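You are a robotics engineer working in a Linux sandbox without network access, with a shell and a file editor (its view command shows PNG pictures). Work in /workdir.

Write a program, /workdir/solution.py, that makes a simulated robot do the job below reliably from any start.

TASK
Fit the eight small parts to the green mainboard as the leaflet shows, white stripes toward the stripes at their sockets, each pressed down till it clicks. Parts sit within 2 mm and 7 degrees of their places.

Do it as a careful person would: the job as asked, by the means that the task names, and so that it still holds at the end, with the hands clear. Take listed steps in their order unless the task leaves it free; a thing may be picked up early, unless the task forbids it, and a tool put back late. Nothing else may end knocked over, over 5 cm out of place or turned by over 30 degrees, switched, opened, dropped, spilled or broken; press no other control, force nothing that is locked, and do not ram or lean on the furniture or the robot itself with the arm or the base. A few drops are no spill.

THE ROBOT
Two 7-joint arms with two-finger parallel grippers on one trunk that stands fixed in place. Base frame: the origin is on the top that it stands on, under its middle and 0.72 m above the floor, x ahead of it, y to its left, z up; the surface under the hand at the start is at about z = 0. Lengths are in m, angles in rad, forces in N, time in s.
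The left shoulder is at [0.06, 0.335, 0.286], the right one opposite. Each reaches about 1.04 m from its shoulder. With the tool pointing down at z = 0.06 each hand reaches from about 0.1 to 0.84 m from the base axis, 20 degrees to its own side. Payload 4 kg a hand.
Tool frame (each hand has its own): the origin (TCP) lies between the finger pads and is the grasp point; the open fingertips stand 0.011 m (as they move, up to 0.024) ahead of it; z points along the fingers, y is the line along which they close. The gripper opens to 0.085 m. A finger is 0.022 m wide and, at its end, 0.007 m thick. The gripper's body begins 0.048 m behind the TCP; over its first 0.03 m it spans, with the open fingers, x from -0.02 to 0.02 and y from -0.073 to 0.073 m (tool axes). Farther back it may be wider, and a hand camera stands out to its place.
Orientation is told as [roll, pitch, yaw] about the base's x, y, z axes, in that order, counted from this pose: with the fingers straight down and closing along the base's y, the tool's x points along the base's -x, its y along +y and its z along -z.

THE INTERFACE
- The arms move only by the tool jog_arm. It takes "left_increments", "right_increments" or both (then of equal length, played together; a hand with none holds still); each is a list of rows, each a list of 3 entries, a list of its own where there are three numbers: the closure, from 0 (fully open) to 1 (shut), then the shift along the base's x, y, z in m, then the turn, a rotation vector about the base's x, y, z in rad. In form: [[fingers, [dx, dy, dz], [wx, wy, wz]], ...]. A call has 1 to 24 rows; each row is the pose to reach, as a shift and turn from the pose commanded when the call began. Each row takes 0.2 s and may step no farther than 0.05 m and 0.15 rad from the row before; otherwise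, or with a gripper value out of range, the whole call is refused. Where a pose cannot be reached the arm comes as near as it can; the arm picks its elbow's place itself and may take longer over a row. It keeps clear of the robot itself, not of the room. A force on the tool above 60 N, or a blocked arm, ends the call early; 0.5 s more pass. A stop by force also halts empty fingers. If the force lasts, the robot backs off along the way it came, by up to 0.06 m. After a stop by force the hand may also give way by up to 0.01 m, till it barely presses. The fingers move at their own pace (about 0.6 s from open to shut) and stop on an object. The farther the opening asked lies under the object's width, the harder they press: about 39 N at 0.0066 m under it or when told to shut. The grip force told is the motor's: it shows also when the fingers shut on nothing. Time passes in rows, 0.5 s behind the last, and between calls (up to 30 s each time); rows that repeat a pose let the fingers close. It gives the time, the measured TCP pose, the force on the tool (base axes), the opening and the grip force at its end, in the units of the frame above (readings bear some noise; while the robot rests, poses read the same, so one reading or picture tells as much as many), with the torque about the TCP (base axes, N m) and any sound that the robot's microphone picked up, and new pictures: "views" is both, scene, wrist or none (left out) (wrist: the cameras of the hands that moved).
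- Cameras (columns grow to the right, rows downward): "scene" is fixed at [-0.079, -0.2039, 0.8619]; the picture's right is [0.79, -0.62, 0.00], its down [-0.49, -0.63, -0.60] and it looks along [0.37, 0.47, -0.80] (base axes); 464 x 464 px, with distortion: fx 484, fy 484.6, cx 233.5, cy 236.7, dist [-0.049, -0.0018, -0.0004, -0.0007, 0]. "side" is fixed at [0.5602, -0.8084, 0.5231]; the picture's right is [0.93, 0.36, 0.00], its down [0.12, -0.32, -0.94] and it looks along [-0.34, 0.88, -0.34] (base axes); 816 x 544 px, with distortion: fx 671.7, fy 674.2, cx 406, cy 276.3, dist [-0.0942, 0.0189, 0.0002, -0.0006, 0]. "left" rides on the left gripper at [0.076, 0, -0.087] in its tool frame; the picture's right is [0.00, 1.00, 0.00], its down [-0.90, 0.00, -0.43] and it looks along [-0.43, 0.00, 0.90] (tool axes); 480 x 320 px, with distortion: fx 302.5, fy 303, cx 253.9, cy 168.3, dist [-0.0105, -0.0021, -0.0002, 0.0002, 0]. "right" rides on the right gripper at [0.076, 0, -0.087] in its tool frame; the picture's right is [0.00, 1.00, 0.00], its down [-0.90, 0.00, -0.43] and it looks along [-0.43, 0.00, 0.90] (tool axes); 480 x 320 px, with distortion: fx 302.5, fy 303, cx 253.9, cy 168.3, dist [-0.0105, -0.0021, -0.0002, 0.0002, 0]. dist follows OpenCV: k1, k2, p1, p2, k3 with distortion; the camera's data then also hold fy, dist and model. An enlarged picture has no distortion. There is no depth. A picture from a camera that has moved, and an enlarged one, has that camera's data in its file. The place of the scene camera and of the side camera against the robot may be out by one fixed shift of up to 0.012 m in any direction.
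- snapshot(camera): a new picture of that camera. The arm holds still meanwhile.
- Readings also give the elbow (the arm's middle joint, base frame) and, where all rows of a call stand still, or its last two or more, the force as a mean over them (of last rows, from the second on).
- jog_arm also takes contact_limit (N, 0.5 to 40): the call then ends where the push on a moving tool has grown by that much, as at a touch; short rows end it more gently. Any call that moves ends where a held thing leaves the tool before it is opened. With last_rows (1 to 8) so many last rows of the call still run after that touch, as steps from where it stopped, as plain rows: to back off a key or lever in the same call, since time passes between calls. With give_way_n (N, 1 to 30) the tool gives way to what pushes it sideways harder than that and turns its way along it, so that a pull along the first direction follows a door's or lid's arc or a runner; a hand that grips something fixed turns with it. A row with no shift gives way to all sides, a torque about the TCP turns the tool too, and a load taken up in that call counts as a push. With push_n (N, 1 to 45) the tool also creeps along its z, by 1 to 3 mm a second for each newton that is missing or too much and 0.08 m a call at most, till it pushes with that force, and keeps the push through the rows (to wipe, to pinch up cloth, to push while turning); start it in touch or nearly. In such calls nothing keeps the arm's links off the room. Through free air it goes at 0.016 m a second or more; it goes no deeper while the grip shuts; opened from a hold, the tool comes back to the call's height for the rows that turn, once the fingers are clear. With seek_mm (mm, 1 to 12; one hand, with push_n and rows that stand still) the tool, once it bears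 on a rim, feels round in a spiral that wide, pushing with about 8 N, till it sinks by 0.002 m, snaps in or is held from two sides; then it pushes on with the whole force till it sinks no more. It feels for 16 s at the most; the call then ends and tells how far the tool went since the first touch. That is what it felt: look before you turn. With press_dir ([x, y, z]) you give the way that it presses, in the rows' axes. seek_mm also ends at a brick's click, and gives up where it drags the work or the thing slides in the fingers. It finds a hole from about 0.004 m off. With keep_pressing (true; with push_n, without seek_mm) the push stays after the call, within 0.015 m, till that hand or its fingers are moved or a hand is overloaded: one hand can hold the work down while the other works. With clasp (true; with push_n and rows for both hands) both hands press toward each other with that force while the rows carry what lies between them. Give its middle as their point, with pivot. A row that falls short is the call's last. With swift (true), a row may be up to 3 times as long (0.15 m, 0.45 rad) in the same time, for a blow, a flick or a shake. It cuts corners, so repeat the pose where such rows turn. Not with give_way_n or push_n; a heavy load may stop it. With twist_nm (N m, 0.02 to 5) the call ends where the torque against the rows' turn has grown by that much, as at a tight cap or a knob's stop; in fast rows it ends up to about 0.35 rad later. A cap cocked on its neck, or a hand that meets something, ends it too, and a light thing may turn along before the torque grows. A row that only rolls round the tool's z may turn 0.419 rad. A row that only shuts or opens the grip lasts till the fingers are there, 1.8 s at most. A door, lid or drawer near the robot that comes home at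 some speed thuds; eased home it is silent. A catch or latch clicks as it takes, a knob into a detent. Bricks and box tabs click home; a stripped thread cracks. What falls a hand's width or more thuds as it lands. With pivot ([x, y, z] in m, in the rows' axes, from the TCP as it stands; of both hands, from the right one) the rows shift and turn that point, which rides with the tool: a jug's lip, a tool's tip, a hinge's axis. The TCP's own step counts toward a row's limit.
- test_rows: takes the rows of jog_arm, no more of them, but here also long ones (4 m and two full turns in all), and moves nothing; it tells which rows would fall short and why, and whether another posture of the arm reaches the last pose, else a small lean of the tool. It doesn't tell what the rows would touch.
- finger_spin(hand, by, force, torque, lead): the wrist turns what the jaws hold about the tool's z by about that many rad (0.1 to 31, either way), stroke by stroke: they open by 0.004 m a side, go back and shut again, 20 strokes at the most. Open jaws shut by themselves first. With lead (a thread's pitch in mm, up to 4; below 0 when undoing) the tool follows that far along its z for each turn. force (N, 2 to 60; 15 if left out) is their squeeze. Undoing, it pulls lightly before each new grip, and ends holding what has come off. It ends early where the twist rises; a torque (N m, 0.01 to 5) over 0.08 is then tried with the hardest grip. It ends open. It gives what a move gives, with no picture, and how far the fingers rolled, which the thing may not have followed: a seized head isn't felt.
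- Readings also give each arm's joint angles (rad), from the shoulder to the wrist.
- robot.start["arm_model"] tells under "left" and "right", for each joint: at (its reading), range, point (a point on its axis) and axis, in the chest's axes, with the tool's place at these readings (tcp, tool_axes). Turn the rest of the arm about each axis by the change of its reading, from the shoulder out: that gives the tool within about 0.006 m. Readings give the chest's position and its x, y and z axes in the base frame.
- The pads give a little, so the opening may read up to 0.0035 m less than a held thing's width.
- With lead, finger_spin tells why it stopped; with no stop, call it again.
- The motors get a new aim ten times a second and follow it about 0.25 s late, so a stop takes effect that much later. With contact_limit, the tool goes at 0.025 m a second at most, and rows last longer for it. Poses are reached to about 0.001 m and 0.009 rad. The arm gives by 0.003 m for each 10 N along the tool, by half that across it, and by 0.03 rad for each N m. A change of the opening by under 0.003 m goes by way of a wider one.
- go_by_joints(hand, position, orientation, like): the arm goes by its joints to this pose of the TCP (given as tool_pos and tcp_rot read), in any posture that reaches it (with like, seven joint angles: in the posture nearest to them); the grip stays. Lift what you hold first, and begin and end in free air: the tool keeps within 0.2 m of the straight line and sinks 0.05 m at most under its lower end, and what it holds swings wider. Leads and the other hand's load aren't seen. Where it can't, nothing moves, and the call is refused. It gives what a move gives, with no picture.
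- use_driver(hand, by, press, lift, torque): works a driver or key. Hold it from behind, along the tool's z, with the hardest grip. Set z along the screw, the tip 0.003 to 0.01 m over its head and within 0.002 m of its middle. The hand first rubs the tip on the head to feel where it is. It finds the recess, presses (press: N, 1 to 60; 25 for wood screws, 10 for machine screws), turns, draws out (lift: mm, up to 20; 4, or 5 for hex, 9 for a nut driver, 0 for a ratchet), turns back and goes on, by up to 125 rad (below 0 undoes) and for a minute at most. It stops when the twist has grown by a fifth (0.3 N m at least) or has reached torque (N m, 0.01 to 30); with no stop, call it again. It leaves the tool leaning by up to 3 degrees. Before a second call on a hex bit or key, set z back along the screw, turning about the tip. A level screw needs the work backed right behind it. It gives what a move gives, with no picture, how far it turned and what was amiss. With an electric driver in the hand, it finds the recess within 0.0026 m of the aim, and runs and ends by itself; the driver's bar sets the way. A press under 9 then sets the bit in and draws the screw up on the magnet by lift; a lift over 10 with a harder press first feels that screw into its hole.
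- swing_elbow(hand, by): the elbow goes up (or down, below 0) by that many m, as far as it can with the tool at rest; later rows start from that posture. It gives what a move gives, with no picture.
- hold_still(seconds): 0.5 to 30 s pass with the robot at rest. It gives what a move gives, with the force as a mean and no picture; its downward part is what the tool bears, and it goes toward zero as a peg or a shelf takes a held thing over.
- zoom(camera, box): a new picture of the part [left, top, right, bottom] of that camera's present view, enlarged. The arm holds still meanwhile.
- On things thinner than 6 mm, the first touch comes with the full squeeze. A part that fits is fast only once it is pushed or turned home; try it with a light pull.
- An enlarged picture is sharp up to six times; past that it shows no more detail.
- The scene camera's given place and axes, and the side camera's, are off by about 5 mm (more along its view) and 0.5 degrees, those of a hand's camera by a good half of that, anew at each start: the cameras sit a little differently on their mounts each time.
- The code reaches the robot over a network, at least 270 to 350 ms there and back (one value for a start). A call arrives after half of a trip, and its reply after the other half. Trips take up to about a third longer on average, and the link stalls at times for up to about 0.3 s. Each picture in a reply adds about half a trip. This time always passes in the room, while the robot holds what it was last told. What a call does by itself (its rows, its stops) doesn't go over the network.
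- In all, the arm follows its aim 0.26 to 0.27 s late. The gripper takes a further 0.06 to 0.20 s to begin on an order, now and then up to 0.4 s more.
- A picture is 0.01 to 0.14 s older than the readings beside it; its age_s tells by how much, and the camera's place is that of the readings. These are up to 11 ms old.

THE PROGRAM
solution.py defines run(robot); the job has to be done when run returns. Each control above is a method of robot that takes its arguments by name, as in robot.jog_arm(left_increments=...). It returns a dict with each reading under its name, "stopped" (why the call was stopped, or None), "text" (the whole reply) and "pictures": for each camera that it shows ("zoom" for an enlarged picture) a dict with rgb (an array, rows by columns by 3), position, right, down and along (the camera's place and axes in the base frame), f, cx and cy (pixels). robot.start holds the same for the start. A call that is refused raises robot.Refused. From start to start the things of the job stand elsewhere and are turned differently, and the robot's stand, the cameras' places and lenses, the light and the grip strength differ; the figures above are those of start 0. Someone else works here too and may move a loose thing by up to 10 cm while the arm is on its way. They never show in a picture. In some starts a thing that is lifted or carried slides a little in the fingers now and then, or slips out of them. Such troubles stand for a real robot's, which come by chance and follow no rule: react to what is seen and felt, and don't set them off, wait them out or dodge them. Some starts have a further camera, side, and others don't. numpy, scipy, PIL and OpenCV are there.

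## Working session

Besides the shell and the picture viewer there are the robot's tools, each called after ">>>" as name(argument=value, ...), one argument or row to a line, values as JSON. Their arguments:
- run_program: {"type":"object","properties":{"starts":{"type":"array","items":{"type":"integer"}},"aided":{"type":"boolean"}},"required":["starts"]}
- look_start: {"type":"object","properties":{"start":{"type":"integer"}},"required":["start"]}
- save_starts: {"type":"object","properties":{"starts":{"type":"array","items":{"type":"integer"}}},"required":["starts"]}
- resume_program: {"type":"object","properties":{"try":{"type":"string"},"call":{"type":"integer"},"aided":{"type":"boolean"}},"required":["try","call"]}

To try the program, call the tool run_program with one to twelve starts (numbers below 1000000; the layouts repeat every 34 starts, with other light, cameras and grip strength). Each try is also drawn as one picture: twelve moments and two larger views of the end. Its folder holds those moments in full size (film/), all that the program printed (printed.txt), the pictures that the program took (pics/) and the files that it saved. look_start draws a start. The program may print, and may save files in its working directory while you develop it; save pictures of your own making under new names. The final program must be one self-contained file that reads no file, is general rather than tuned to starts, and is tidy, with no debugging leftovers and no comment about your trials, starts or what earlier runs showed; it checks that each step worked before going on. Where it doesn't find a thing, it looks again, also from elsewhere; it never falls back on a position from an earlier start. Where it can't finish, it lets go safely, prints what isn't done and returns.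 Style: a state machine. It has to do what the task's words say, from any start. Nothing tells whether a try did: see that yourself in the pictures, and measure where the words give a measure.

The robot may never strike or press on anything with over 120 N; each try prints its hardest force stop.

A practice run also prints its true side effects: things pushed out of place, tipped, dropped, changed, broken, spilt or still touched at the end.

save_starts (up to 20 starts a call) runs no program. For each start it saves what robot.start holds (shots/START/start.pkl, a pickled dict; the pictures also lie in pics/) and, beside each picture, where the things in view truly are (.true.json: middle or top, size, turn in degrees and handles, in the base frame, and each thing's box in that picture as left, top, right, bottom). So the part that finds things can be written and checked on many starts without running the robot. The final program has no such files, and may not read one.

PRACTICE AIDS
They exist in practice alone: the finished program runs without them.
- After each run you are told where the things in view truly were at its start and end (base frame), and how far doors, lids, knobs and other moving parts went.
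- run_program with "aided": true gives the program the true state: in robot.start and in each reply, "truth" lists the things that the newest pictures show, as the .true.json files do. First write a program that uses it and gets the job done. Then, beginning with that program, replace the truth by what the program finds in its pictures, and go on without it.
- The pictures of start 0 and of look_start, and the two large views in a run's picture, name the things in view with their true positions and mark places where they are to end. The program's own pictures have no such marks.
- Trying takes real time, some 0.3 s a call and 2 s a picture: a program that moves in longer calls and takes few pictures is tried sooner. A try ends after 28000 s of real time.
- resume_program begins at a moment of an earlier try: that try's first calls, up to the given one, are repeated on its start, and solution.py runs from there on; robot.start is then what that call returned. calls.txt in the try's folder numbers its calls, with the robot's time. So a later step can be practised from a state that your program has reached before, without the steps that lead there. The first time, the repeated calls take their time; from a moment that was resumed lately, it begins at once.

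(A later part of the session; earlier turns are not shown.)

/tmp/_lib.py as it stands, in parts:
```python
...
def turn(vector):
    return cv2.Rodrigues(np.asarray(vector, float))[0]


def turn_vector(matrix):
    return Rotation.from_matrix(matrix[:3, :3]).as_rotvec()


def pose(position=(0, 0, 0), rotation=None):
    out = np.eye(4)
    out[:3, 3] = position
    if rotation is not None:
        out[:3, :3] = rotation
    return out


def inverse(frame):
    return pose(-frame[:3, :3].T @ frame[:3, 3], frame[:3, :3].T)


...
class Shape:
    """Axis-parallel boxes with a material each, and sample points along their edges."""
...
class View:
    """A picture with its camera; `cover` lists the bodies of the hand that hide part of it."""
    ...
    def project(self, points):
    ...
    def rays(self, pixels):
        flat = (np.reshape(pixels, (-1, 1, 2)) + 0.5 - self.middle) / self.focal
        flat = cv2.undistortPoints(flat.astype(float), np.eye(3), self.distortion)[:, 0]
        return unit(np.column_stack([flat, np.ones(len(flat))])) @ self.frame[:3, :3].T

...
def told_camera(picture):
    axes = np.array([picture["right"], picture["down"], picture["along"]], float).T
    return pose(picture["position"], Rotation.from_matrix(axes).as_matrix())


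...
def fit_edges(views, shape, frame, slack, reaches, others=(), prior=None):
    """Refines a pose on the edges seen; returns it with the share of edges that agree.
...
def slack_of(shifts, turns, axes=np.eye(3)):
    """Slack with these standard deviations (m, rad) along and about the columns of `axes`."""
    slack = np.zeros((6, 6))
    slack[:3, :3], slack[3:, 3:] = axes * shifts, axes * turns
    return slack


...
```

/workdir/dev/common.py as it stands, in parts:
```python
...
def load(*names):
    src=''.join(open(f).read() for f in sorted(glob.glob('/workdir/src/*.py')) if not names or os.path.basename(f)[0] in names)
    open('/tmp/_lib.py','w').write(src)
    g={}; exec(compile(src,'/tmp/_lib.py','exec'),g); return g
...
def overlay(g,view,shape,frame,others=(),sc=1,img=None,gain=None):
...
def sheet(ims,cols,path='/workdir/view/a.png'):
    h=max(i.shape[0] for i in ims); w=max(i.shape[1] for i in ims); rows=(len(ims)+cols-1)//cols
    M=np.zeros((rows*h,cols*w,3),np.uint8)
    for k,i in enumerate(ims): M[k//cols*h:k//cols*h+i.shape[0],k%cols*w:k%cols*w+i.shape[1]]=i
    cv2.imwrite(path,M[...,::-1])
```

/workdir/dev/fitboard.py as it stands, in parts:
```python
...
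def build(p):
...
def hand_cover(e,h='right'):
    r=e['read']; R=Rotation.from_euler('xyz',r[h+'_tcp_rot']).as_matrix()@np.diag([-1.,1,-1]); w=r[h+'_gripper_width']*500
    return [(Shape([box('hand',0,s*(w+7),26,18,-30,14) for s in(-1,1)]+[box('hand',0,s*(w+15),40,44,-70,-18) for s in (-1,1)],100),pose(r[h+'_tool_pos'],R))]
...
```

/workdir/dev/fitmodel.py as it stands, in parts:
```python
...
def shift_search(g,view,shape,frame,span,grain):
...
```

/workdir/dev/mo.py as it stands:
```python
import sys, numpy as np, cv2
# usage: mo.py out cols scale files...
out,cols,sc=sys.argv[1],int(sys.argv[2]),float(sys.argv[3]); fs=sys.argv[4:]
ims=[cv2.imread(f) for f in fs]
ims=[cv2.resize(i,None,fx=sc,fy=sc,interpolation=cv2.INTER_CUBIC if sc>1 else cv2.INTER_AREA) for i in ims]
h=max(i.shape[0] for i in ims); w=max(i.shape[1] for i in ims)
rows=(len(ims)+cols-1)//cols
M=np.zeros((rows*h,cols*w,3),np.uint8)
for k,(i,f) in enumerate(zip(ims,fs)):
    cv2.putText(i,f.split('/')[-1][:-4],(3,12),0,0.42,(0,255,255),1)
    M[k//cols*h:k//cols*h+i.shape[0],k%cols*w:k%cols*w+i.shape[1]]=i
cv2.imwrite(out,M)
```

>>> run_program(
  starts=[4],
  aided=true,
)

```text
start 4: the program ran to its end; ended at 230 s after 183 calls; force stops 1, the hardest at 62 N; side effects: none; picture: runs/007_start4/film.png
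truly, at the start (base frame, m): driver module middle [0.33, 0.477, 0.012], turned 74.0 degrees; driver module middle [0.225, 0.509, 0.012], turned 9.0 degrees; driver module middle [0.147, 0.228, 0.012], turned -11.0 degrees; processor module middle [0.179, 0.18, 0.01], turned 101.0 degrees; plug-in relay middle [0.183, 0.304, 0.017], turned -55.0 degrees; flat fuse middle [0.425, 0.161, 0.002], turned -14.0 degrees; motor connector middle [0.419, 0.436, 0.011], turned -179.0 degrees; power connector middle [0.169, 0.103, 0.011], turned -126.0 degrees; thumb nut middle [0.355, -0.084, 0.022], turned -90.0 degrees; ring roller middle [0.301, -0.072, 0.019], turned -90.0 degrees; thumb nut middle [0.355, -0.136, 0.022], turned -90.0 degrees; ring roller middle [0.263, -0.072, 0.019], turned -90.0 degrees; ring roller middle [0.301, -0.11, 0.019], turned -90.0 degrees; peg holder middle [0.315, -0.11, 0.008], turned -90.0 degrees; ring roller middle [0.263, -0.11, 0.019], turned -90.0 degrees; ring roller middle [0.301, -0.148, 0.019], turned -90.0 degrees
truly, at the end (base frame, m): driver module middle [0.33, 0.477, 0.012], turned 74.0 degrees; driver module middle [0.225, 0.509, 0.012], turned 9.0 degrees; driver module middle [0.327, 0.219, 0.029], turned -90.0 degrees; processor module middle [0.279, 0.293, 0.031], turned -90.0 degrees; plug-in relay middle [0.183, 0.304, 0.017], turned -55.0 degrees; flat fuse middle [0.425, 0.161, 0.002], turned -14.0 degrees; motor connector middle [0.419, 0.436, 0.011], turned -179.0 degrees; power connector middle [0.272, 0.193, 0.037], turned -90.0 degrees; fuse holder middle [0.27, 0.405, 0.007], turned -90.0 degrees; mainboard leaflet middle [0.57, 0.363, 0.133], turned -95.0 degrees; ring roller middle [0.263, -0.072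, 0.019], turned -90.0 degrees; ring roller middle [0.301, -0.072, 0.019], turned -90.0 degrees; thumb nut middle [0.355, -0.084, 0.022], turned -90.0 degrees; ring roller middle [0.263, -0.11, 0.019], turned -90.0 degrees; ring roller middle [0.301, -0.11, 0.019], turned -90.0 degrees; peg holder middle [0.315, -0.11, 0.008], turned -90.0 degrees
 T [0.01, -0.01, 0.0] w 0.0188 28.6 None {}
     touch 207.2 [0.2755, 0.3046, 0.0628] [0.0, -0.002, 3.135] F [-0.7, -0.5, -0.4] T [-0.02, 0.02, -0.05] w 0.0188 29.0 stopped in row 3 (right hand): the force on the tool changed by as much as was asked; the commanded pose now lies on the row's line, as far along as the tool got {}
     depth -2.3
  off (0, 0) 210.6 [0.276, 0.3051, 0.0628] [0.0, -0.002, -3.14] F [0.4, -0.6, 0.7] T [-0.02, 0.01, 0.04] w 0.0188 28.7 None {}
     touch 212.2 [0.2758, 0.3051, 0.0628] [0.0, 0.0, -3.141] F [0.0, -1.0, 0.5] T [0.0, -0.01, -0.01] w 0.0188 29.3 stopped in row 4 (right hand): the force on the tool changed by as much as was asked; the commanded pose now lies on the row's line, as far along as the tool got {}
     depth -2.3
   push -2.3 213.2 [0.2755, 0.3048, 0.0628] [-0.003, 0.0, -3.142] F [-0.4, 0.4, 2.2] T [0.05, 0.06, -0.01] w 0.0188 29.0 None {}
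   push -2.2 214.2 [0.2758, 0.3046, 0.0627] [-0.002, 0.0, -3.142] F [-0.5, 0.8, 4.0] T [0.0, 0.05, 0.05] w 0.0188 29.0 None {}
   push -2.2 215.2 [0.2757, 0.3045, 0.0627] [-0.004, 0.002, 3.142] F [-0.8, -0.6, 3.8] T [0.06, 0.07, 0.01] w 0.0188 28.5 None {}
   push -2.2 216.2 [0.2757, 0.3046, 0.0627] [-0.005, 0.0, -3.141] F [0.6, -0.9, 6.9] T [0.03, 0.11, 0.0] w 0.0188 28.4 None {}
   push -2.2 217.2 [0.2758, 0.305, 0.0627] [0.0, 0.002, -3.14] F [-0.9, -2.5, 8.9] T [0.03, 0.16, 0.03] w 0.0188 28.5 None {}
   push -2.1 218.2 [0.2759, 0.3054, 0.0626] [-0.002, 0.002, -3.14] F [-1.2, -1.4, 9.9] T [0.04, 0.15, 0.01] w 0.0188 28.5 None {}
   push -2.0 219.2 [0.276, 0.3056, 0.0625] [-0.003, 0.002, -3.14] F [-0.9, -1.6, 9.8] T [0.06, 0.17, 0.03] w 0.0188 28.8 None {}
   push -1.9 220.2 [0.2762, 0.3059, 0.0624] [-0.002, 0.003, -3.14] F [-0.3, -2.6, 12.3] T [0.0, 0.14, 0.06] w 0.0188 29.2 None {}
   push -1.7 221.2 [0.2764, 0.3061, 0.0622] [-0.005, 0.003, -3.14] F [-0.5, -2.1, 13.3] T [0.03, 0.15, 0.03] w 0.0188 28.8 None {}
   push -1.7 222.2 [0.2764, 0.3061, 0.0622] [-0.007, 0.004, -3.14] F [-0.2, -1.6, 13.1] T [0.01, 0.16, 0.01] w 0.0188 28.7 None {}
   push -1.7 223.2 [0.2766, 0.3062, 0.0622] [-0.003, 0.003, -3.14] F [-2.1, -4.6, 16.3] T [-0.03, 0.14, -0.01] w 0.0188 28.2 None {}
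   push -1.7 224.2 [0.2766, 0.3062, 0.0622] [-0.005, 0.005, -3.142] F [-0.1, -2.8, 16.3] T [-0.05, 0.13, 0.03] w 0.0188 28.9 None {}
open 227.2 [0.2768, 0.306, 0.0623] [-0.005, 0.005, -3.142] F [-0.8, 0.1, 0.4] T [-0.01, -0.01, 0.0] w 0.0322 0.0 None {}
REF relay above it found no way there; nothing moved
```

```bash
cd /workdir; cut -c1-175 runs/007_start4/printed.txt | sed 's/stopped in row . (right hand): the force on the.*/TOUCH/' | grep -v '^  off' | head -100;  cat > dev/sh1.py <<'E'
from common import *
L=pickle.load(open('runs/007_start4/log.pkl','rb'))
def im(e):
    a=e['pic']['rgb'].astype('f4'); a=np.clip(a*110/np.median(a.max(-1)),0,255).astype('u1'); return a
print([e['tag'] for e in L])
sheet([im(L[i]) for i in (2,3,5,7,11,13,15,19,23)],3)
E
rm -f view/a.png; python3 dev/sh1.py
```

```text
 2.6 [0.3058, 0.6496, 0.2998] [-0.028, 0.009, -0.136] F [1.8, -0.2, -2.2] w 0.085 0.0 q [-0.883, 0.262, 0.052, 1.578, -0.021, 1.332, -2.066] STOP stopped (left hand): the forc
 4.2 [0.2995, 0.0503, 0.2001] [-0.002, -0.002, 0.0] F [0.5, 0.1, 0.1] w 0.0857 0.1 q [1.012, 0.435, 0.009, 1.662, -0.002, 1.045, 2.138]  
driver above 7.8 [0.1471, 0.2298, 0.1064] [0.002, -0.002, 1.377] F [-0.4, 0.7, 0.4] w 0.0857 0.1 q [1.335, 0.799, -0.145, 1.332, 0.119, 1.018, 3.021]  
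down 11.8 [0.147, 0.23, 0.0357] [-0.003, 0.002, 1.377] F [-0.7, 0.2, -0.4] T [0.03, 0.01, 0.0] w 0.0433 0.0 None {}
closed 13.8 [0.147, 0.2301, 0.036] [-0.003, 0.002, 1.377] F [0.6, -0.1, 0.2] T [-0.02, 0.01, 0.04] w 0.0138 28.6 None {}
clock: 13.8
left_tool_pos: [0.3069, 0.6498, 0.3006]
left_tcp_rot: [-0.023, -0.021, -0.112]
left_wrist_force: [0.4, -1.1, 0.4]
left_mean force: [0.84, 0.03, 0.11]
left_ft_torque: [0.04, 0.05, -0.06]
left_gripper_width: 0.085
left_grasp_force: 0.2
left_joint angles: [-0.894, 0.248, 0.059, 1.593, -0.045, 1.311, -2.066]
left_elbow: [0.1194, 0.4154, 0.6921]
right_tool_pos: [0.147, 0.2301, 0.036]
right_tcp_rot: [-0.003, 0.002, 1.377]
right_wrist_force: [0.6, -0.1, 0.2]
right_mean force: [-0.16, -0.12, -0.05]
right_ft_torque: [-0.02, 0.01, 0.04]
right_gripper_width: 0.0138
right_grasp_force: 28.6
right_joint angles: [1.262, 0.92, -0.29, 1.375, 0.3, 0.89, 2.887]
right_elbow: [0.1658, -0.0156, 0.5407]
right joints allow a turn about the tool's z of: [1.396, -0.524]
chest position: [0.0001, 0.0001, 0.2857]
chest axes: [[1.0, 0.0, 0.0], [0.0, 1.0, 0.0], [0.0, 0.0, 1.0]]
stops so far: 1, the hardest at 62 N
up 15.4 [0.1473, 0.2308, 0.1062] [-0.003, 0.0, 1.384] F [0.3, 1.0, -0.5] T [-0.04, -0.02, 0.01] w 0.0138 28.8 None {}
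driver over 18.8 [0.3279, 0.2298, 0.1108] [0.0, -0.005, 0.0] F [0.7, -0.4, -0.7] w 0.0138 28.7 q [1.121, 0.908, -0.009, 1.072, 0.012, 1.161, 2.009]  
hover 20.2 [0.3275, 0.2293, 0.0655] [0.003, 0.005, 0.0] F [0.0, 0.1, 0.1] T [-0.01, -0.03, -0.01] w 0.0138 28.6 None {}
     touch 25.2 [0.3319, 0.2313, 0.0614] [0.003, 0.003, 0.0] F [0.7, 0.0, 0.1] T [0.03, -0.02, 0.02] w 0.0138 29.0 TOUCH
     depth -0.4
     touch 30.4 [0.3299, 0.2304, 0.0615] [-0.004, 0.0, 0.0] F [0.0, -0.7, 0.8] T [0.01, 0.05, 0.01] w 0.0138 28.9 TOUCH
     depth -0.5
     touch 35.5 [0.3282, 0.2301, 0.0616] [-0.003, 0.0, 0.0] F [-0.3, -0.2, 0.8] T [-0.01, 0.0, 0.0] w 0.0138 28.8 TOUCH
     depth -0.6
     touch 40.3 [0.3279, 0.2318, 0.0616] [0.007, -0.002, 0.0] F [0.1, -0.6, 0.9] T [-0.04, 0.0, -0.01] w 0.0138 29.1 TOUCH
     depth -0.6
     touch 45.5 [0.3277, 0.2315, 0.0615] [-0.004, 0.0, 0.0] F [-0.3, 0.6, 1.2] T [-0.02, 0.01, 0.01] w 0.0138 29.2 TOUCH
     depth -0.5
     touch 50.7 [0.3283, 0.2284, 0.0616] [0.001, -0.002, 0.0] F [-0.5, -0.3, 0.5] T [0.02, 0.02, -0.03] w 0.0138 28.6 TOUCH
     depth -0.6
     touch 55.9 [0.3269, 0.2311, 0.0615] [0.001, -0.002, 0.0] F [-0.3, -0.9, 1.0] T [0.02, -0.01, 0.02] w 0.0138 29.0 TOUCH
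     depth -0.5
     touch 61.0 [0.3277, 0.2301, 0.0615] [0.001, -0.003, 0.0] F [0.3, -0.4, -0.3] T [0.03, 0.02, 0.01] w 0.0138 28.6 TOUCH
     depth -0.5
   push -0.4 62.0 [0.3277, 0.2302, 0.0614] [0.001, -0.002, 0.0] F [-0.2, -0.9, 2.1] T [0.02, 0.03, -0.06] w 0.0138 29.2 None {}
   push -0.4 63.0 [0.3276, 0.2301, 0.0614] [0.005, -0.004, -0.002] F [0.6, 0.3, 2.5] T [0.06, -0.02, -0.03] w 0.0138 28.5 None {}
   push -0.3 64.0 [0.3275, 0.2301, 0.0613] [0.005, -0.004, -0.002] F [0.4, -0.7, 4.4] T [0.02, -0.03, -0.01] w 0.0138 28.9 None {}
   push -0.3 65.0 [0.3274, 0.2302, 0.0613] [0.005, -0.004, -0.002] F [0.5, -1.0, 6.9] T [0.0, -0.01, 0.02] w 0.0138 28.8 None {}
   push -0.3 66.0 [0.3274, 0.2304, 0.0613] [0.005, -0.004, -0.002] F [-0.1, -1.6, 7.2] T [-0.01, -0.02, -0.02] w 0.0138 28.3 None {}
   push -0.4 67.0 [0.3275, 0.2304, 0.0614] [0.005, -0.004, -0.002] F [-0.1, -2.5, 10.1] T [-0.01, -0.01, 0.01] w 0.0138 28.5 None {}
   push -0.4 68.0 [0.3278, 0.2308, 0.0614] [0.007, -0.002, 0.0] F [-2.2, -1.7, 11.6] T [0.0, 0.07, 0.04] w 0.0138 28.7 None {}
   push -0.2 69.0 [0.3279, 0.2314, 0.0612] [0.008, -0.003, 0.0] F [-0.7, -1.2, 11.7] T [0.02, 0.05, 0.01] w 0.0138 29.1 None {}
   push -0.1 70.0 [0.3281, 0.2318, 0.0611] [0.008, -0.003, 0.0] F [-0.2, -2.4, 13.9] T [-0.02, 0.1, 0.0] w 0.0138 29.1 None {}
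   push -0.1 71.0 [0.3284, 0.232, 0.0611] [0.01, -0.002, 0.0] F [-1.4, -1.6, 14.7] T [0.0, 0.07, 0.01] w 0.0138 28.3 None {}
   push -0.1 72.0 [0.3286, 0.232, 0.0611] [0.01, -0.005, 0.0] F [-0.9, -3.6, 15.9] T [-0.02, 0.1, 0.02] w 0.0138 29.4 None {}
   push -0.1 73.0 [0.3287, 0.2323, 0.0611] [0.01, -0.005, 0.0] F [-1.4, -2.5, 17.4] T [-0.05, 0.12, 0.0] w 0.0138 28.6 None {}
open 76.6 [0.3285, 0.2318, 0.0613] [0.01, -0.005, 0.0] F [0.3, 0.6, -0.7] T [-0.01, 0.0, -0.03] w 0.0317 0.1 None {}
power above 82.3 [0.1691, 0.1024, 0.1037] [0.003, 0.002, -0.625] F [0.6, 0.2, 0.3] w 0.0317 0.0 q [1.297, 0.572, -0.037, 1.805, 0.028, 0.763, 1.171]  
down 86.1 [0.1688, 0.1042, 0.0309] [-0.002, 0.0, -0.63] F [0.3, 0.2, -0.1] T [0.0, -0.01, 0.03] w 0.043 0.0 None {}
closed 88.2 [0.1688, 0.1043, 0.0312] [-0.002, 0.0, -0.63] F [0.0, -0.1, 0.4] T [0.02, 0.01, -0.02] w 0.0151 28.7 None {}
clock: 88.2
left_tool_pos: [0.3069, 0.6499, 0.3005]
left_tcp_rot: [-0.023, -0.021, -0.112]
left_wrist_force: [0.2, 0.7, 0.9]
left_mean force: [0.73, -0.18, -0.12]
left_ft_torque: [0.0, 0.07, -0.03]
left_gripper_width: 0.085
left_grasp_force: 0.1
left_joint angles: [-0.894, 0.248, 0.059, 1.592, -0.047, 1.311, -2.065]
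left_elbow: [0.1194, 0.4154, 0.6921]
right_tool_pos: [0.1688, 0.1043, 0.0312]
right_tcp_rot: [-0.002, 0.0, -0.63]
right_wrist_force: [0.0, -0.1, 0.4]
right_mean force: [-0.14, 0.09, -0.06]
right_ft_torque: [0.02, 0.01, -0.02]
right_gripper_width: 0.0151
right_grasp_force: 28.7
right_joint angles: [1.295, 0.716, -0.038, 1.845, 0.045, 0.583, 1.148]
right_elbow: [0.1435, -0.0668, 0.6052]
right joints allow a turn about the tool's z of: [3.142, -2.793]
chest position: [0.0001, 0.0001, 0.2857]
chest axes: [[1.0, 0.0, 0.0], [0.0, 1.0, 0.0], [0.0, 0.0, 1.0]]
stops so far: 1, the hardest at 62 N
up 89.5 [0.1691, 0.1013, 0.1062] [-0.002, 0.0, -0.63] F [-0.1, 1.3, 1.4] T [-0.02, -0.02, -0.02] w 0.0151 29.1 None {}
power over 92.8 [0.2701, 0.1902, 0.1096] [-0.002, 0.0, -0.002] F [-0.2, -0.1, 0.3] w 0.0151 28.8 q [1.159, 0.778, -0.047, 1.351, 0.04, 1.014, 1.925]  
hover 94.2 [0.2696, 0.1896, 0.0642] [-0.002, 0.0, -0.004] F [-0.2, -0.1, 0.1] T [-0.01, 0.0, 0.03] w 0.0151 28.5 None {}
     touch 99.3 [0.2739, 0.189, 0.0576] [0.005, 0.005, -0.002] F [-0.8, 1.0, 0.2] T [-0.03, 0.02, -0.02] w 0.0151 29.0 TOUCH
     depth 1.9
     touch 104.5 [0.2724, 0.1894, 0.0576] [-0.002, 0.0, -0.002] F [-0.3, 0.3, 1.1] T [-0.02, 0.0, -0.01] w 0.0151 28.9 TOUCH
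     depth 1.9
     touch 109.5 [0.2716, 0.1908, 0.0577] [-0.002, 0.0, -0.002] F [0.7, 0.4, 0.4] T [-0.03, 0.01, 0.0] w 0.0151 28.9 None {}
     depth 1.8
     touch 114.6 [0.2697, 0.1914, 0.0576] [0.005, 0.005, -0.002] F [-0.1, -0.5, 1.4] T [-0.02, -0.01, 0.02] w 0.0151 28.3 None {}
     depth 1.9
     touch 119.8 [0.2704, 0.1901, 0.0576] [-0.002, 0.0, -0.002] F [0.6, 0.3, 0.1] T [-0.01, -0.01, -0.01] w 0.0151 29.5 TOUCH
     depth 1.9
     touch 125.1 [0.2697, 0.1881, 0.0575] [-0.002, 0.0, -0.003] F [0.2, 0.3, 0.4] T [-0.02, 0.02, 0.01] w 0.0151 29.0 TOUCH
['driver full', 'driver pre', 'driver hover full', 'driver hover', 'driver in full', 'driver in', 'driver done full', 'driver done', 'power full', 'power pre', 'power hover full', 'power hover', 'power in full', 'power in', 'power done full', 'power done', 'proc full', 'proc pre', 'proc hover full', 'proc hover', 'proc in full', 'proc in', 'proc done full', 'proc done']
```

View /workdir/view/a.png

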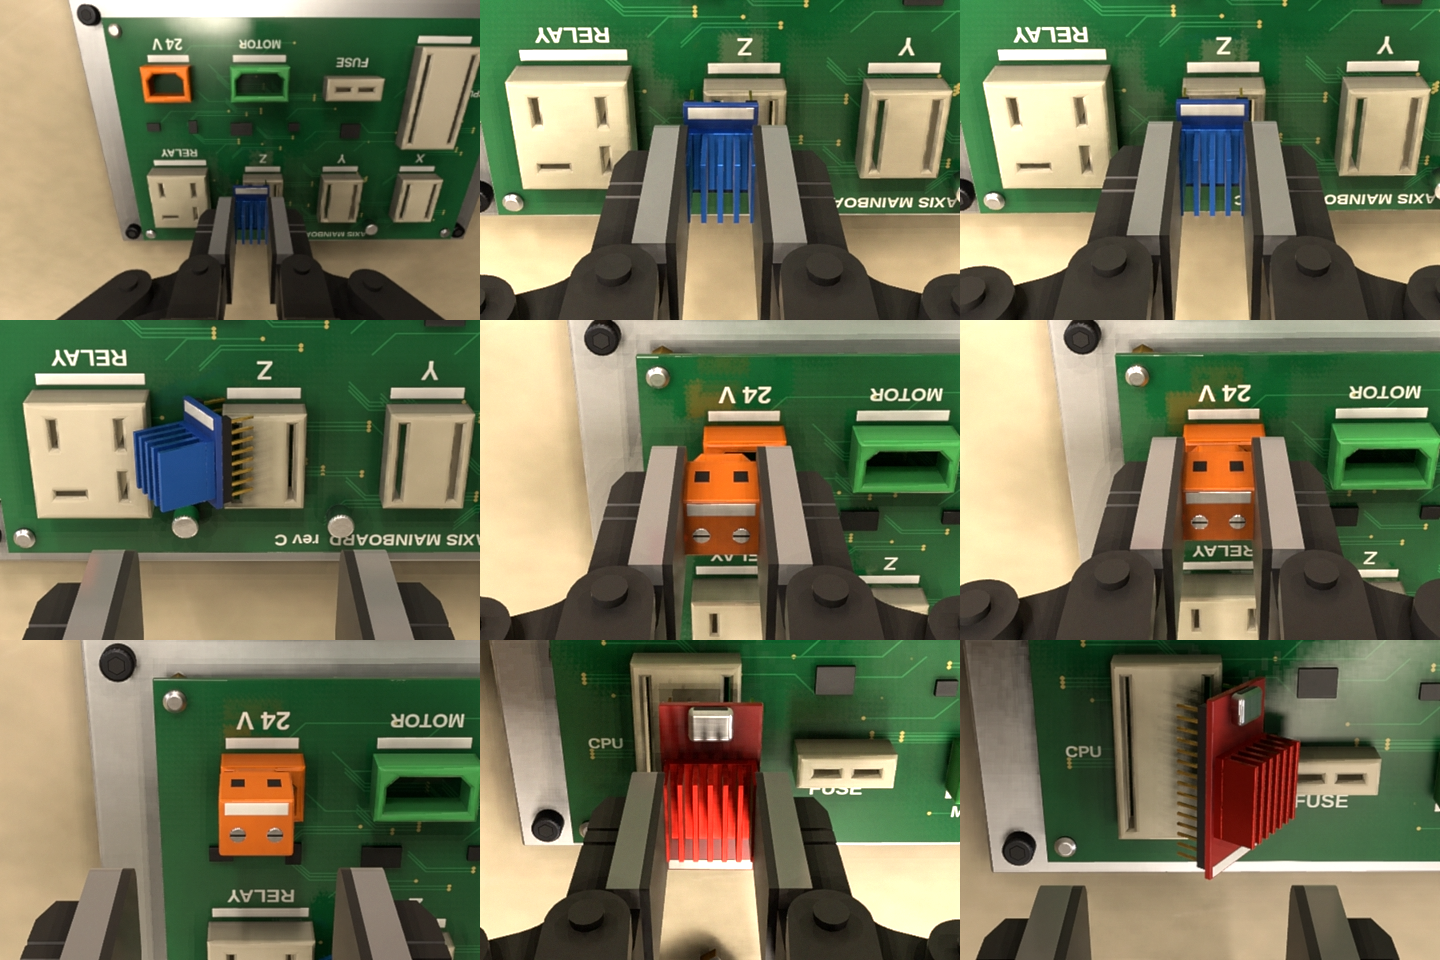

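```bash
cd /workdir; head -3 runs/007_start4/printed.txt | cut -c1-600; ls runs/007_start4/film; python3 - <<'E'
import json
for i in range(34):
    s=json.load(open(f'shots/{i}/pics/000_side.json')); c=json.load(open(f'shots/{i}/pics/000_scene.json'))
    import pickle; st=pickle.load(open(f'shots/{i}/start.pkl','rb'))
    f=lambda v:[round(x,2) for x in v]
    print(i,'side',f(s['position']),'scene',f(c['position']),'L',f(st['left_tool_pos']),'R',f(st['right_tool_pos']))
E
rm -f view/a.png; python3 dev/mo.py view/a.png 2 1 $(ls runs/007_start4/film/* | head -2)
```

```text
 2.6 [0.3058, 0.6496, 0.2998] [-0.028, 0.009, -0.136] F [1.8, -0.2, -2.2] w 0.085 0.0 q [-0.883, 0.262, 0.052, 1.578, -0.021, 1.332, -2.066] STOP stopped (left hand): the force on the tool passed its limit at 62 N (the readings are from after the stop); the commanded pose is now the measured one
 4.2 [0.2995, 0.0503, 0.2001] [-0.002, -0.002, 0.0] F [0.5, 0.1, 0.1] w 0.0857 0.1 q [1.012, 0.435, 0.009, 1.662, -0.002, 1.045, 2.138]  
driver above 7.8 [0.1471, 0.2298, 0.1064] [0.002, -0.002, 1.377] F [-0.4, 0.7, 0.4] w 0.0857 0.1 q [1.335, 0.799, -0.145, 1.332, 0.119, 1.018, 3.021]  
00_0s.png
01_20s.png
02_38s.png
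03_54s.png
04_71s.png
05_88s.png
06_100s.png
07_120s.png
08_144s.png
09_172s.png
10_203s.png
11_230s.png
0 side [0.56, -0.81, 0.52] scene [-0.08, -0.2, 0.86] L [0.41, 0.47, 0.32] R [0.37, 0.03, 0.27]
1 side [0.24, -0.5, 0.34] scene [-0.35, -0.36, 0.92] L [0.41, 0.48, 0.27] R [0.38, 0.01, 0.29]
2 side [0.38, -0.47, 0.39] scene [-0.1, 0.73, 0.73] L [0.41, 0.55, 0.34] R [0.38, 0.02, 0.33]
3 side [0.43, 1.07, 0.44] scene [-0.1, -0.36, 0.72] L [0.48, 0.58, 0.28] R [0.38, 0.02, 0.25]
4 side [0.45, 1.08, 0.41] scene [-0.17, -0.1, 0.84] L [0.46, 0.6, 0.3] R [0.38, 0.0, 0.27]
5 side [-0.04, 0.13, 1.06] scene [-0.25, -0.38, 0.78] L [0.41, 0.47, 0.28] R [0.37, 0.04, 0.34]
6 side [0.53, 1.04, 0.34] scene [-0.01, -0.19, 0.82] L [0.46, 0.59, 0.27] R [0.38, 0.02, 0.32]
7 side [0.37, -0.52, 0.4] scene [-0.27, -0.56, 0.94] L [0.35, 0.52, 0.34] R [0.38, 0.01, 0.31]
8 side [0.43, -0.85, 0.37] scene [-0.03, -0.33, 0.72] L [0.42, 0.62, 0.29] R [0.37, 0.05, 0.31]
9 side [-0.16, -0.34, 0.46] scene [0.34, 1.0, 0.67] L [0.44, 0.61, 0.31] R [0.37, 0.04, 0.32]
10 side [0.24, -0.72, 0.43] scene [-0.1, -0.41, 0.81] L [0.42, 0.2, 0.34] R [0.37, -0.09, 0.35]
11 side [0.45, 1.07, 0.41] scene [-0.19, -0.25, 0.94] L [0.49, 0.57, 0.29] R [0.37, 0.04, 0.3]
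12 side [-0.58, -0.64, 0.66] scene [-0.01, -0.32, 0.85] L [0.45, 0.61, 0.28] R [0.38, 0.0, 0.3]
13 side [-0.03, -0.35, 0.48] scene [-0.07, 0.76, 0.77] L [0.38, 0.5, 0.31] R [0.37, 0.03, 0.3]
14 side [0.15, -0.57, 0.38] scene [-0.01, -0.2, 0.87] L [0.4, 0.42, 0.29] R [0.38, 0.01, 0.35]
15 side [0.53, -0.43, 0.42] scene [-0.04, -0.26, 0.73] L [0.42, 0.62, 0.25] R [0.38, 0.03, 0.26]
16 side [-0.32, -0.05, 0.72] scene [0.42, 0.87, 0.81] L [0.17, 0.66, 0.27] R [0.37, 0.04, 0.32]
17 side [0.47, -0.55, 0.31] scene [-0.15, -0.2, 0.81] L [0.5, 0.52, 0.28] R [0.38, 0.03, 0.33]
18 side [0.52, 0.93, 0.46] scene [-0.22, -0.3, 0.68] L [0.39, 0.53, 0.33] R [0.38, 0.02, 0.28]
19 side [0.54, 1.05, 0.37] scene [-0.23, -0.3, 0.64] L [0.44, 0.61, 0.26] R [0.38, 0.0, 0.34]
20 side [-0.62, 0.97, 0.34] scene [0.25, 1.06, 0.82] L [0.06, 0.68, 0.34] R [0.37, 0.06, 0.27]
21 side [-0.32, -0.63, 0.54] scene [0.41, -0.61, 0.75] L [0.54, 0.08, 0.29] R [0.48, -0.25, 0.25]
22 side [-0.19, -0.24, 1.31] scene [0.43, -0.69, 0.61] L [0.39, 0.24, 0.32] R [0.49, -0.23, 0.29]
23 side [-0.45, -0.22, 0.38] scene [0.24, 0.91, 0.85] L [0.06, 0.68, 0.31] R [0.38, 0.01, 0.31]
24 side [0.36, -0.43, 0.31] scene [-0.07, -0.52, 0.9] L [0.44, 0.45, 0.26] R [0.45, 0.09, 0.3]
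25 side [0.43, -0.65, 0.43] scene [-0.23, -0.32, 0.84] L [0.44, 0.48, 0.25] R [0.37, 0.04, 0.27]
26 side [0.31, 1.03, 0.37] scene [-0.17, -0.32, 0.66] L [0.45, 0.5, 0.29] R [0.38, -0.02, 0.25]
27 side [-0.17, -0.45, 0.34] scene [0.36, 0.08, 0.97] L [0.4, 0.48, 0.34] R [0.38, 0.03, 0.34]
28 side [-0.65, -0.56, 0.49] scene [0.01, -0.34, 0.76] L [0.44, 0.61, 0.31] R [0.38, 0.0, 0.32]
29 side [0.33, -0.53, 0.32] scene [-0.22, -0.24, 0.7] L [0.43, 0.5, 0.3] R [0.38, 0.02, 0.32]
30 side [-0.73, -0.9, 0.49] scene [-0.07, -0.31, 0.61] L [0.37, 0.51, 0.34] R [0.37, 0.05, 0.34]
31 side [-0.54, -0.6, 0.45] scene [-0.03, -0.18, 0.83] L [0.43, 0.48, 0.31] R [0.37, 0.07, 0.34]
32 side [-0.09, -0.43, 0.49] scene [-0.24, -0.26, 1.11] L [0.39, 0.49, 0.34] R [0.37, 0.06, 0.33]
33 side [0.32, 1.23, 0.53] scene [-0.42, 1.0, 0.66] L [0.06, 0.68, 0.35] R [0.38, 0.03, 0.34]
```

View /workdir/view/a.png

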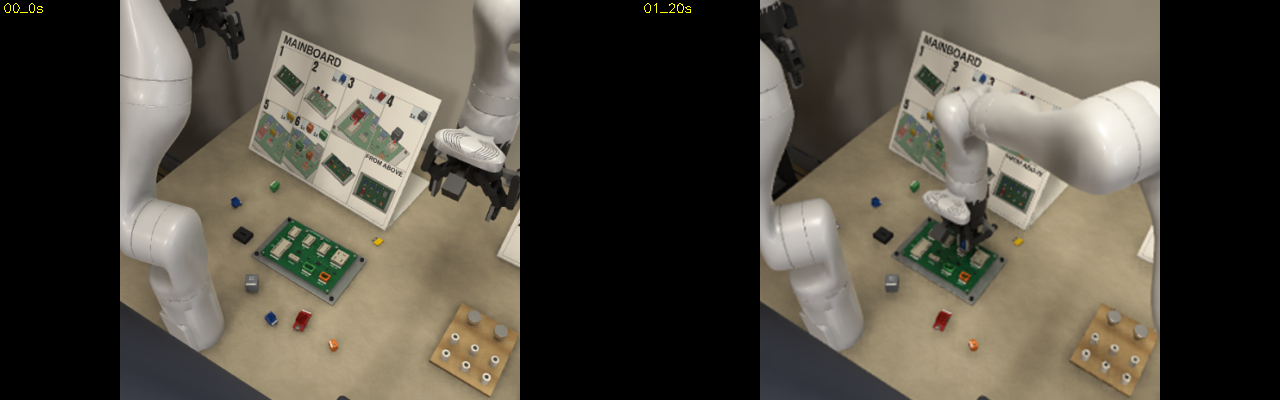

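```bash
cd /workdir; rm -f view/a.png; python3 - <<'E'
import cv2,numpy as np
ims=[]
for i in (0,12,28,30,31,22,5,20,11,26,33,16):
    a=cv2.imread(f'shots/{i}/pics/000_side.png'); a=cv2.resize(a,(510,340),interpolation=cv2.INTER_AREA); a=np.clip(a*(120/np.median(a.max(-1))),0,255).astype('u1'); cv2.putText(a,str(i),(3,16),0,0.6,(0,255,255),2); ims.append(a)
cv2.imwrite('view/a.png',np.vstack([np.hstack(ims[k:k+3]) for k in range(0,12,3)]))
E
```

```text
(no output)
```

View /workdir/view/a.png

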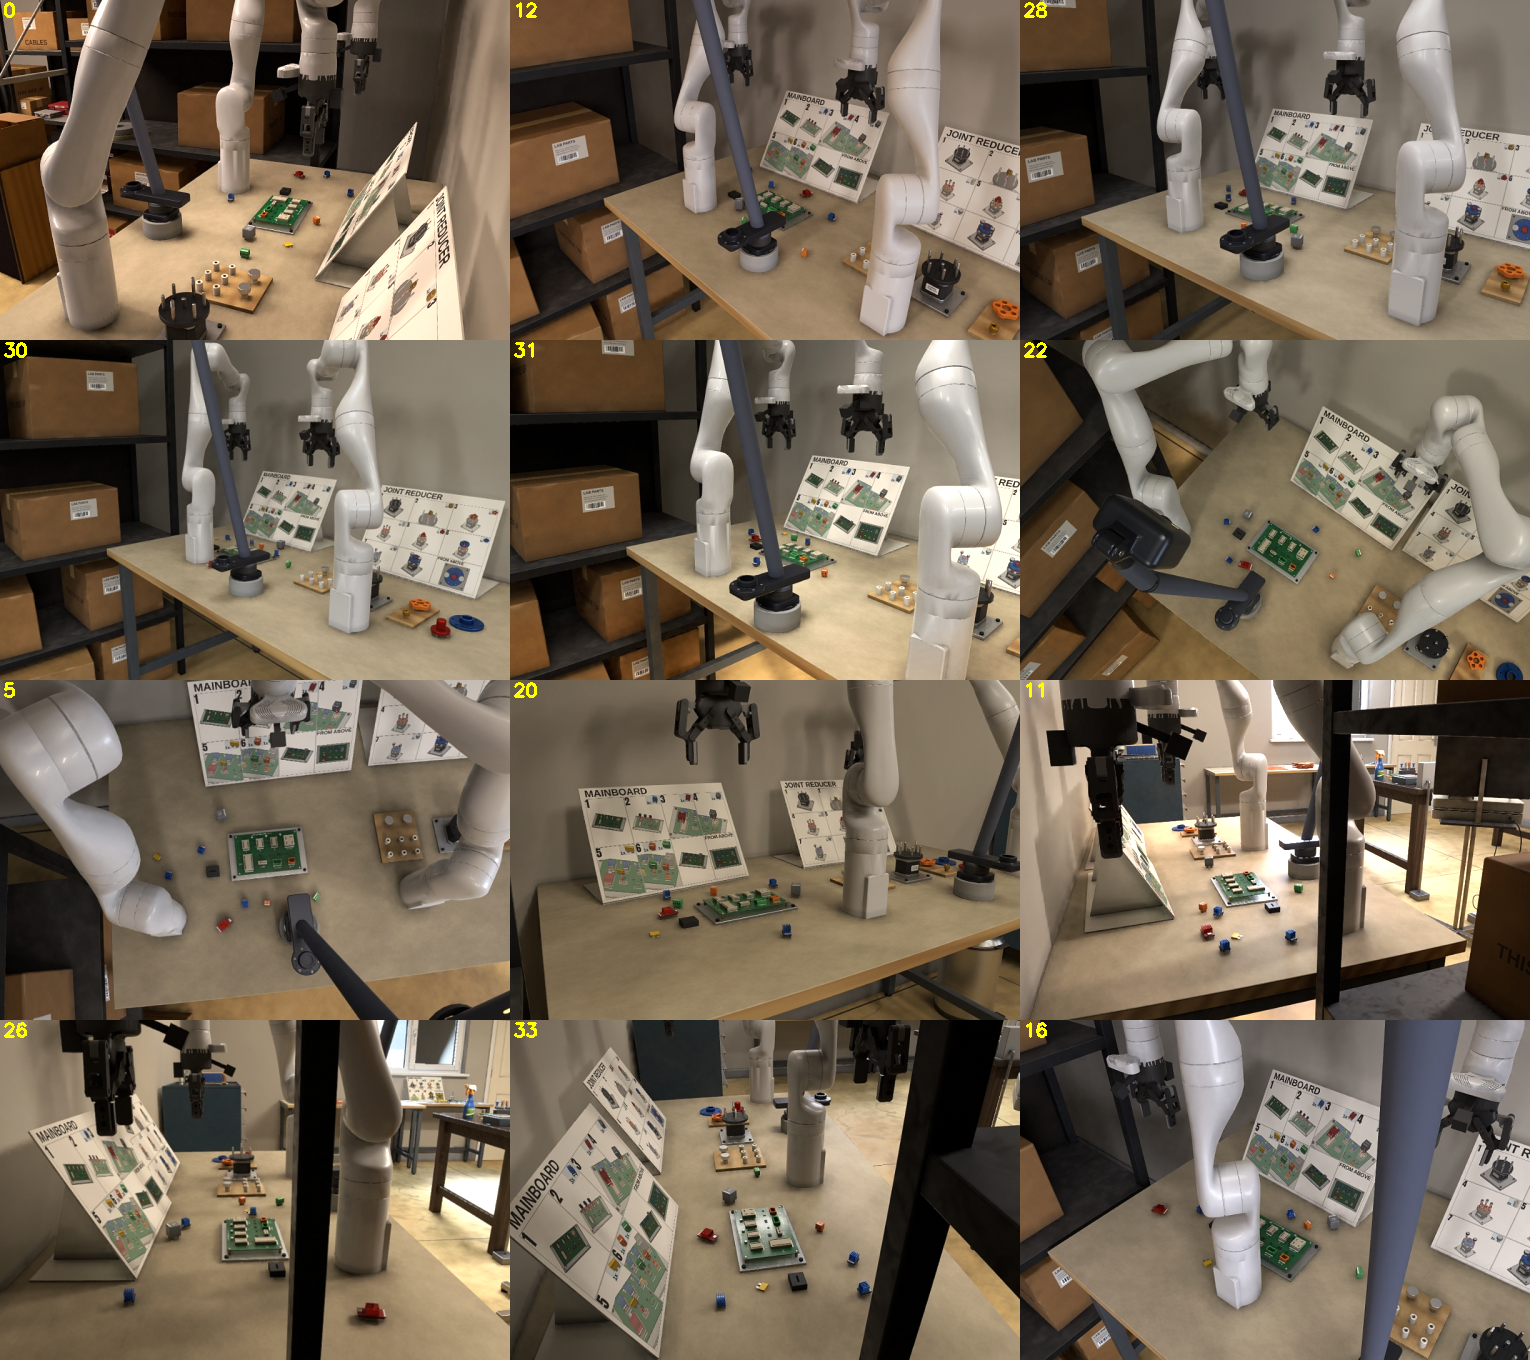

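```bash
cd /workdir; cat > dev/room.py <<'E'
from common import *
g=load('a','b','d'); globals().update({k:v for k,v in g.items() if k[0]!='_'})
def board(i):
    for f in glob.glob(f'shots/{i}/pics/*.true.json'):
        for t in json.load(open(f))['things']:
            if t['name']=='peg holder': return np.array(t['centre'][:2]+[0])+[-0.015,0.36,0]
            if t['name']=='fuse holder': return np.array(t['centre'][:2]+[0])+[0.03,-0.155,0]
def V(i,c='side'): return View(pickle.load(open(f'shots/{i}/start.pkl','rb'))['pictures'][c])
if __name__=='__main__':
  for i,us,v in((4,(481,556),272),(26,(472,536),272),(11,(480,520),272),(33,(613,704),368)):
    w=V(i); b=board(i); r=w.rays(np.array([[u,v] for u in us],float)); e=w.eye-b
    print(i,e,[[ (round(y,2),round(e[0]+d[0]*(y-e[1])/d[1],3)) for y in(0.42,0.45,0.5,0.55)] for d in r])
  ims=[]
  for i in (5,22,20,11,28,16):
    w=V(i); b=board(i); xs,ys=np.meshgrid(np.linspace(.6,-.6,400),np.linspace(.6,-.6,400),indexing='ij')
    P=np.stack([xs,ys,0*xs],-1)+b; im=cv2.remap(w.rgb,w.project(P).astype('f4'),None,cv2.INTER_LINEAR); im=np.clip(im*140/np.median(w.rgb.max(-1)),0,255).astype('u1')
    for k in range(-5,6): 
        p=int(200-k*33.33); im[p,::4]=(0,255,255); im[::4,p]=(0,255,255)
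    ims.append(im)
  sheet(ims,3)
E
rm -f view/a.png; python3 dev/room.py
```

```text
4 [0.147 0.828 0.414] [[(0.42, np.float64(-0.024)), (0.45, np.float64(-0.011)), (0.5, np.float64(0.01)), (0.55, np.float64(0.031))], [(0.42, np.float64(-0.082)), (0.45, np.float64(-0.065)), (0.5, np.float64(-0.037)), (0.55, np.float64(-0.009))]]
26 [0.058 0.831 0.368] [[(0.42, np.float64(-0.016)), (0.45, np.float64(-0.01)), (0.5, np.float64(-0.001)), (0.55, np.float64(0.008))], [(0.42, np.float64(-0.058)), (0.45, np.float64(-0.05)), (0.5, np.float64(-0.036)), (0.55, np.float64(-0.021))]]
11 [0.254 1.016 0.414] [[(0.42, np.float64(-0.029)), (0.45, np.float64(-0.015)), (0.5, np.float64(0.009)), (0.55, np.float64(0.033))], [(0.42, np.float64(-0.075)), (0.45, np.float64(-0.058)), (0.5, np.float64(-0.031)), (0.55, np.float64(-0.003))]]
33 [0.121 0.683 0.535] [[(0.42, np.float64(-0.047)), (0.45, np.float64(-0.027)), (0.5, np.float64(0.004)), (0.55, np.float64(0.036))], [(0.42, np.float64(-0.108)), (0.45, np.float64(-0.082)), (0.5, np.float64(-0.038)), (0.55, np.float64(0.005))]]
```

View /workdir/view/a.png

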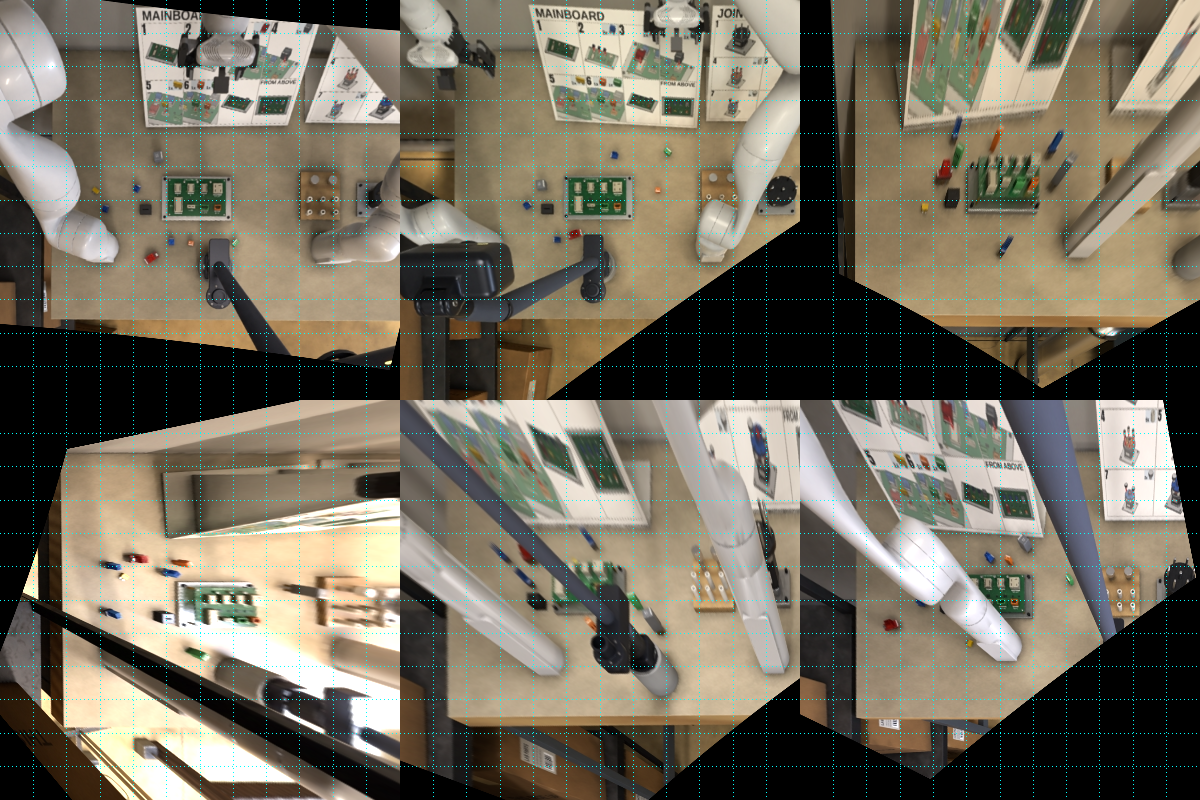

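```bash
cd /workdir; grep '^  off' runs/007_start4/printed.txt | cut -c1-80 | head -16; grep -A14 'power in\|push' runs/007_start4/printed.txt | sed -n '/push 1.9/,+13p' | cut -c1-130 | head -14; cat > dev/cal1.py <<'E'
from fitboard import *
from scipy.optimize import least_squares
p,_=pickle.load(open('dev/board.pkl','rb'))
for k in('pz','dz','rz','cz','fz','mz','chz','bz'): p[k]+=4.4
p['sz']=p['pz']; sh=Shape(build(p),1.5)
L=[e for e in pickle.load(open('runs/007_start4/log.pkl','rb')) if any(w in e['tag'] for w in('hover','done'))]
R0=np.diag([-1.,1,-1]); M0=pose((0.076,0,-0.087),Rotation.from_matrix(np.array([[0,1,0],[-0.9004,0,-.4350],[-.4350,0,.9004]]).T).as_matrix())
F0=pose((0.30,0.25,0),turn(-Z*np.pi/2)); T=[];Bc=[];ims=[]
for e in L:
    t=pose(e['read']['right_tool_pos'],Rotation.from_euler('xyz',e['read']['right_tcp_rot']).as_matrix()@R0)
    v=View(e['pic'],cover=hand_cover(e)); 
    if not T: print(inverse(t)@told_camera(e['pic']))
    if 'full' in e['tag']:
        v.frame=t@M0; F=shift_search(g,v,sh,F0,0.012,0.001); F,a=fit_edges([v],sh,F,slack_of([4e-3]*3,[0.01]*3),[4e-3,2e-3,2e-3,1e-3,.7e-3]); print(e['tag'],F[:3,3]*1000,turn_vector(F@inverse(F0))*1000,a)
        T.append(t); Bc.append(inverse(v.frame)@F); ims.append(overlay(g,v,sh,F))
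def P6(x): return pose(x[:3],turn(x[3:]))
def res(x):
    out=[]
    for t,b in zip(T,Bc):
        D=inverse(F0@P6(x[6:12]))@t@M0@P6(x[:6])@b; out.append(np.r_[D[:3,3],turn_vector(D)*0.05])
    return np.r_[np.ravel(out),x[8]*1,x[9:11]*.1,x[:6]*.01]*1000
r=least_squares(res,np.zeros(12)); print(r.x*1000,(F0@P6(r.x[6:]))[:3,3]); print(r.fun[:len(T)*6].reshape(-1,6))
E
python3 dev/cal1.py
```

```text
  off (0.003, 0) 23.5 [0.3313, 0.2306, 0.0638] [-0.005, 0.0, 0.0] F [1.0, 0.3, 0
  off (0.002, 0) 28.6 [0.3292, 0.2306, 0.0643] [-0.004, 0.0, 0.0] F [0.1, 0.3, 0
  off (0.001, 0) 33.8 [0.3283, 0.2301, 0.0643] [-0.003, 0.0, 0.0] F [-0.6, -0.1,
  off (0, 0.002) 38.9 [0.3278, 0.2324, 0.0635] [0.009, -0.002, 0.0] F [0.8, 0.8,
  off (0, 0.001) 43.7 [0.3276, 0.2317, 0.0653] [-0.004, 0.0, 0.0] F [0.9, -1.0, 
  off (0, -0.001) 48.9 [0.3283, 0.2284, 0.0641] [0.001, -0.004, -0.002] F [0.2, 
  off (-0.001, 0) 54.1 [0.3264, 0.2301, 0.0638] [0.001, -0.002, -0.002] F [0.0, 
  off (0, 0) 59.3 [0.3282, 0.2299, 0.0642] [0.001, -0.003, 0.0] F [0.3, 0.9, 0.8
  off (0.003, 0) 97.4 [0.2729, 0.1892, 0.0633] [0.005, 0.005, -0.002] F [0.7, 0.
  off (0.002, 0) 102.7 [0.2721, 0.1902, 0.0616] [-0.002, 0.0, -0.002] F [0.2, 0.
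  off (0.001, 0) 107.9 [0.2712, 0.1905, 0.0628] [-0.002, 0.0, -0.002] F [0.0, 0.
  off (0, 0.002) 113.0 [0.2703, 0.1917, 0.0623] [0.005, 0.005, -0.002] F [0.1, -
  off (0, 0.001) 118.0 [0.2702, 0.1911, 0.0622] [-0.002, 0.0, -0.002] F [0.1, -1
  off (0, -0.001) 123.2 [0.2702, 0.189, 0.0623] [-0.002, 0.0, -0.003] F [-0.5, 0
  off (-0.001, 0) 128.5 [0.2686, 0.1911, 0.0622] [-0.002, 0.0, -0.001] F [0.1, -
  off (0, 0) 133.8 [0.27, 0.1895, 0.0632] [-0.001, 0.0, -0.004] F [-0.2, 0.6, -1
[[ 0.002 -0.903 -0.43   0.077]
 [ 1.     0.002 -0.001  0.002]
 [ 0.002 -0.43   0.903 -0.086]
 [ 0.     0.     0.     1.   ]]
driver hover full [304.654 253.689   1.193] [-2.522 -6.054 -0.527] 0.7405176041260563
driver done full [304.816 253.797   0.949] [-0.081 -5.154  0.575] 0.7230241464705258
power hover full [304.688 253.668   1.218] [-1.541  0.47  -0.921] 0.667860407557821
power done full [305.024 253.64    1.036] [-1.106 -2.124 -1.065] 0.7151116895081445
proc hover full [305.281 256.014   0.814] [11.937 -0.205  0.195] 0.5049853318741166
proc done full [305.034 255.909   0.446] [ 7.731 -3.858 -2.133] 0.571597789843713
[ 0.314  0.309  1.169  2.893  4.494 -0.388 -4.865  4.987  0.     1.114  2.219  1.661] [0.305 0.255 0.   ]
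[[ 0.148 -0.045  0.218  0.103 -0.042  0.005]
 [-0.118  0.003 -0.027  0.057  0.079  0.061]
 [ 0.05  -0.089  0.229 -0.223  0.007 -0.014]
 [-0.081  0.131  0.051 -0.094  0.028 -0.021]
 [-0.142  0.055 -0.052  0.099  0.292  0.043]
 [ 0.143 -0.055 -0.417  0.281  0.081 -0.074]]
```

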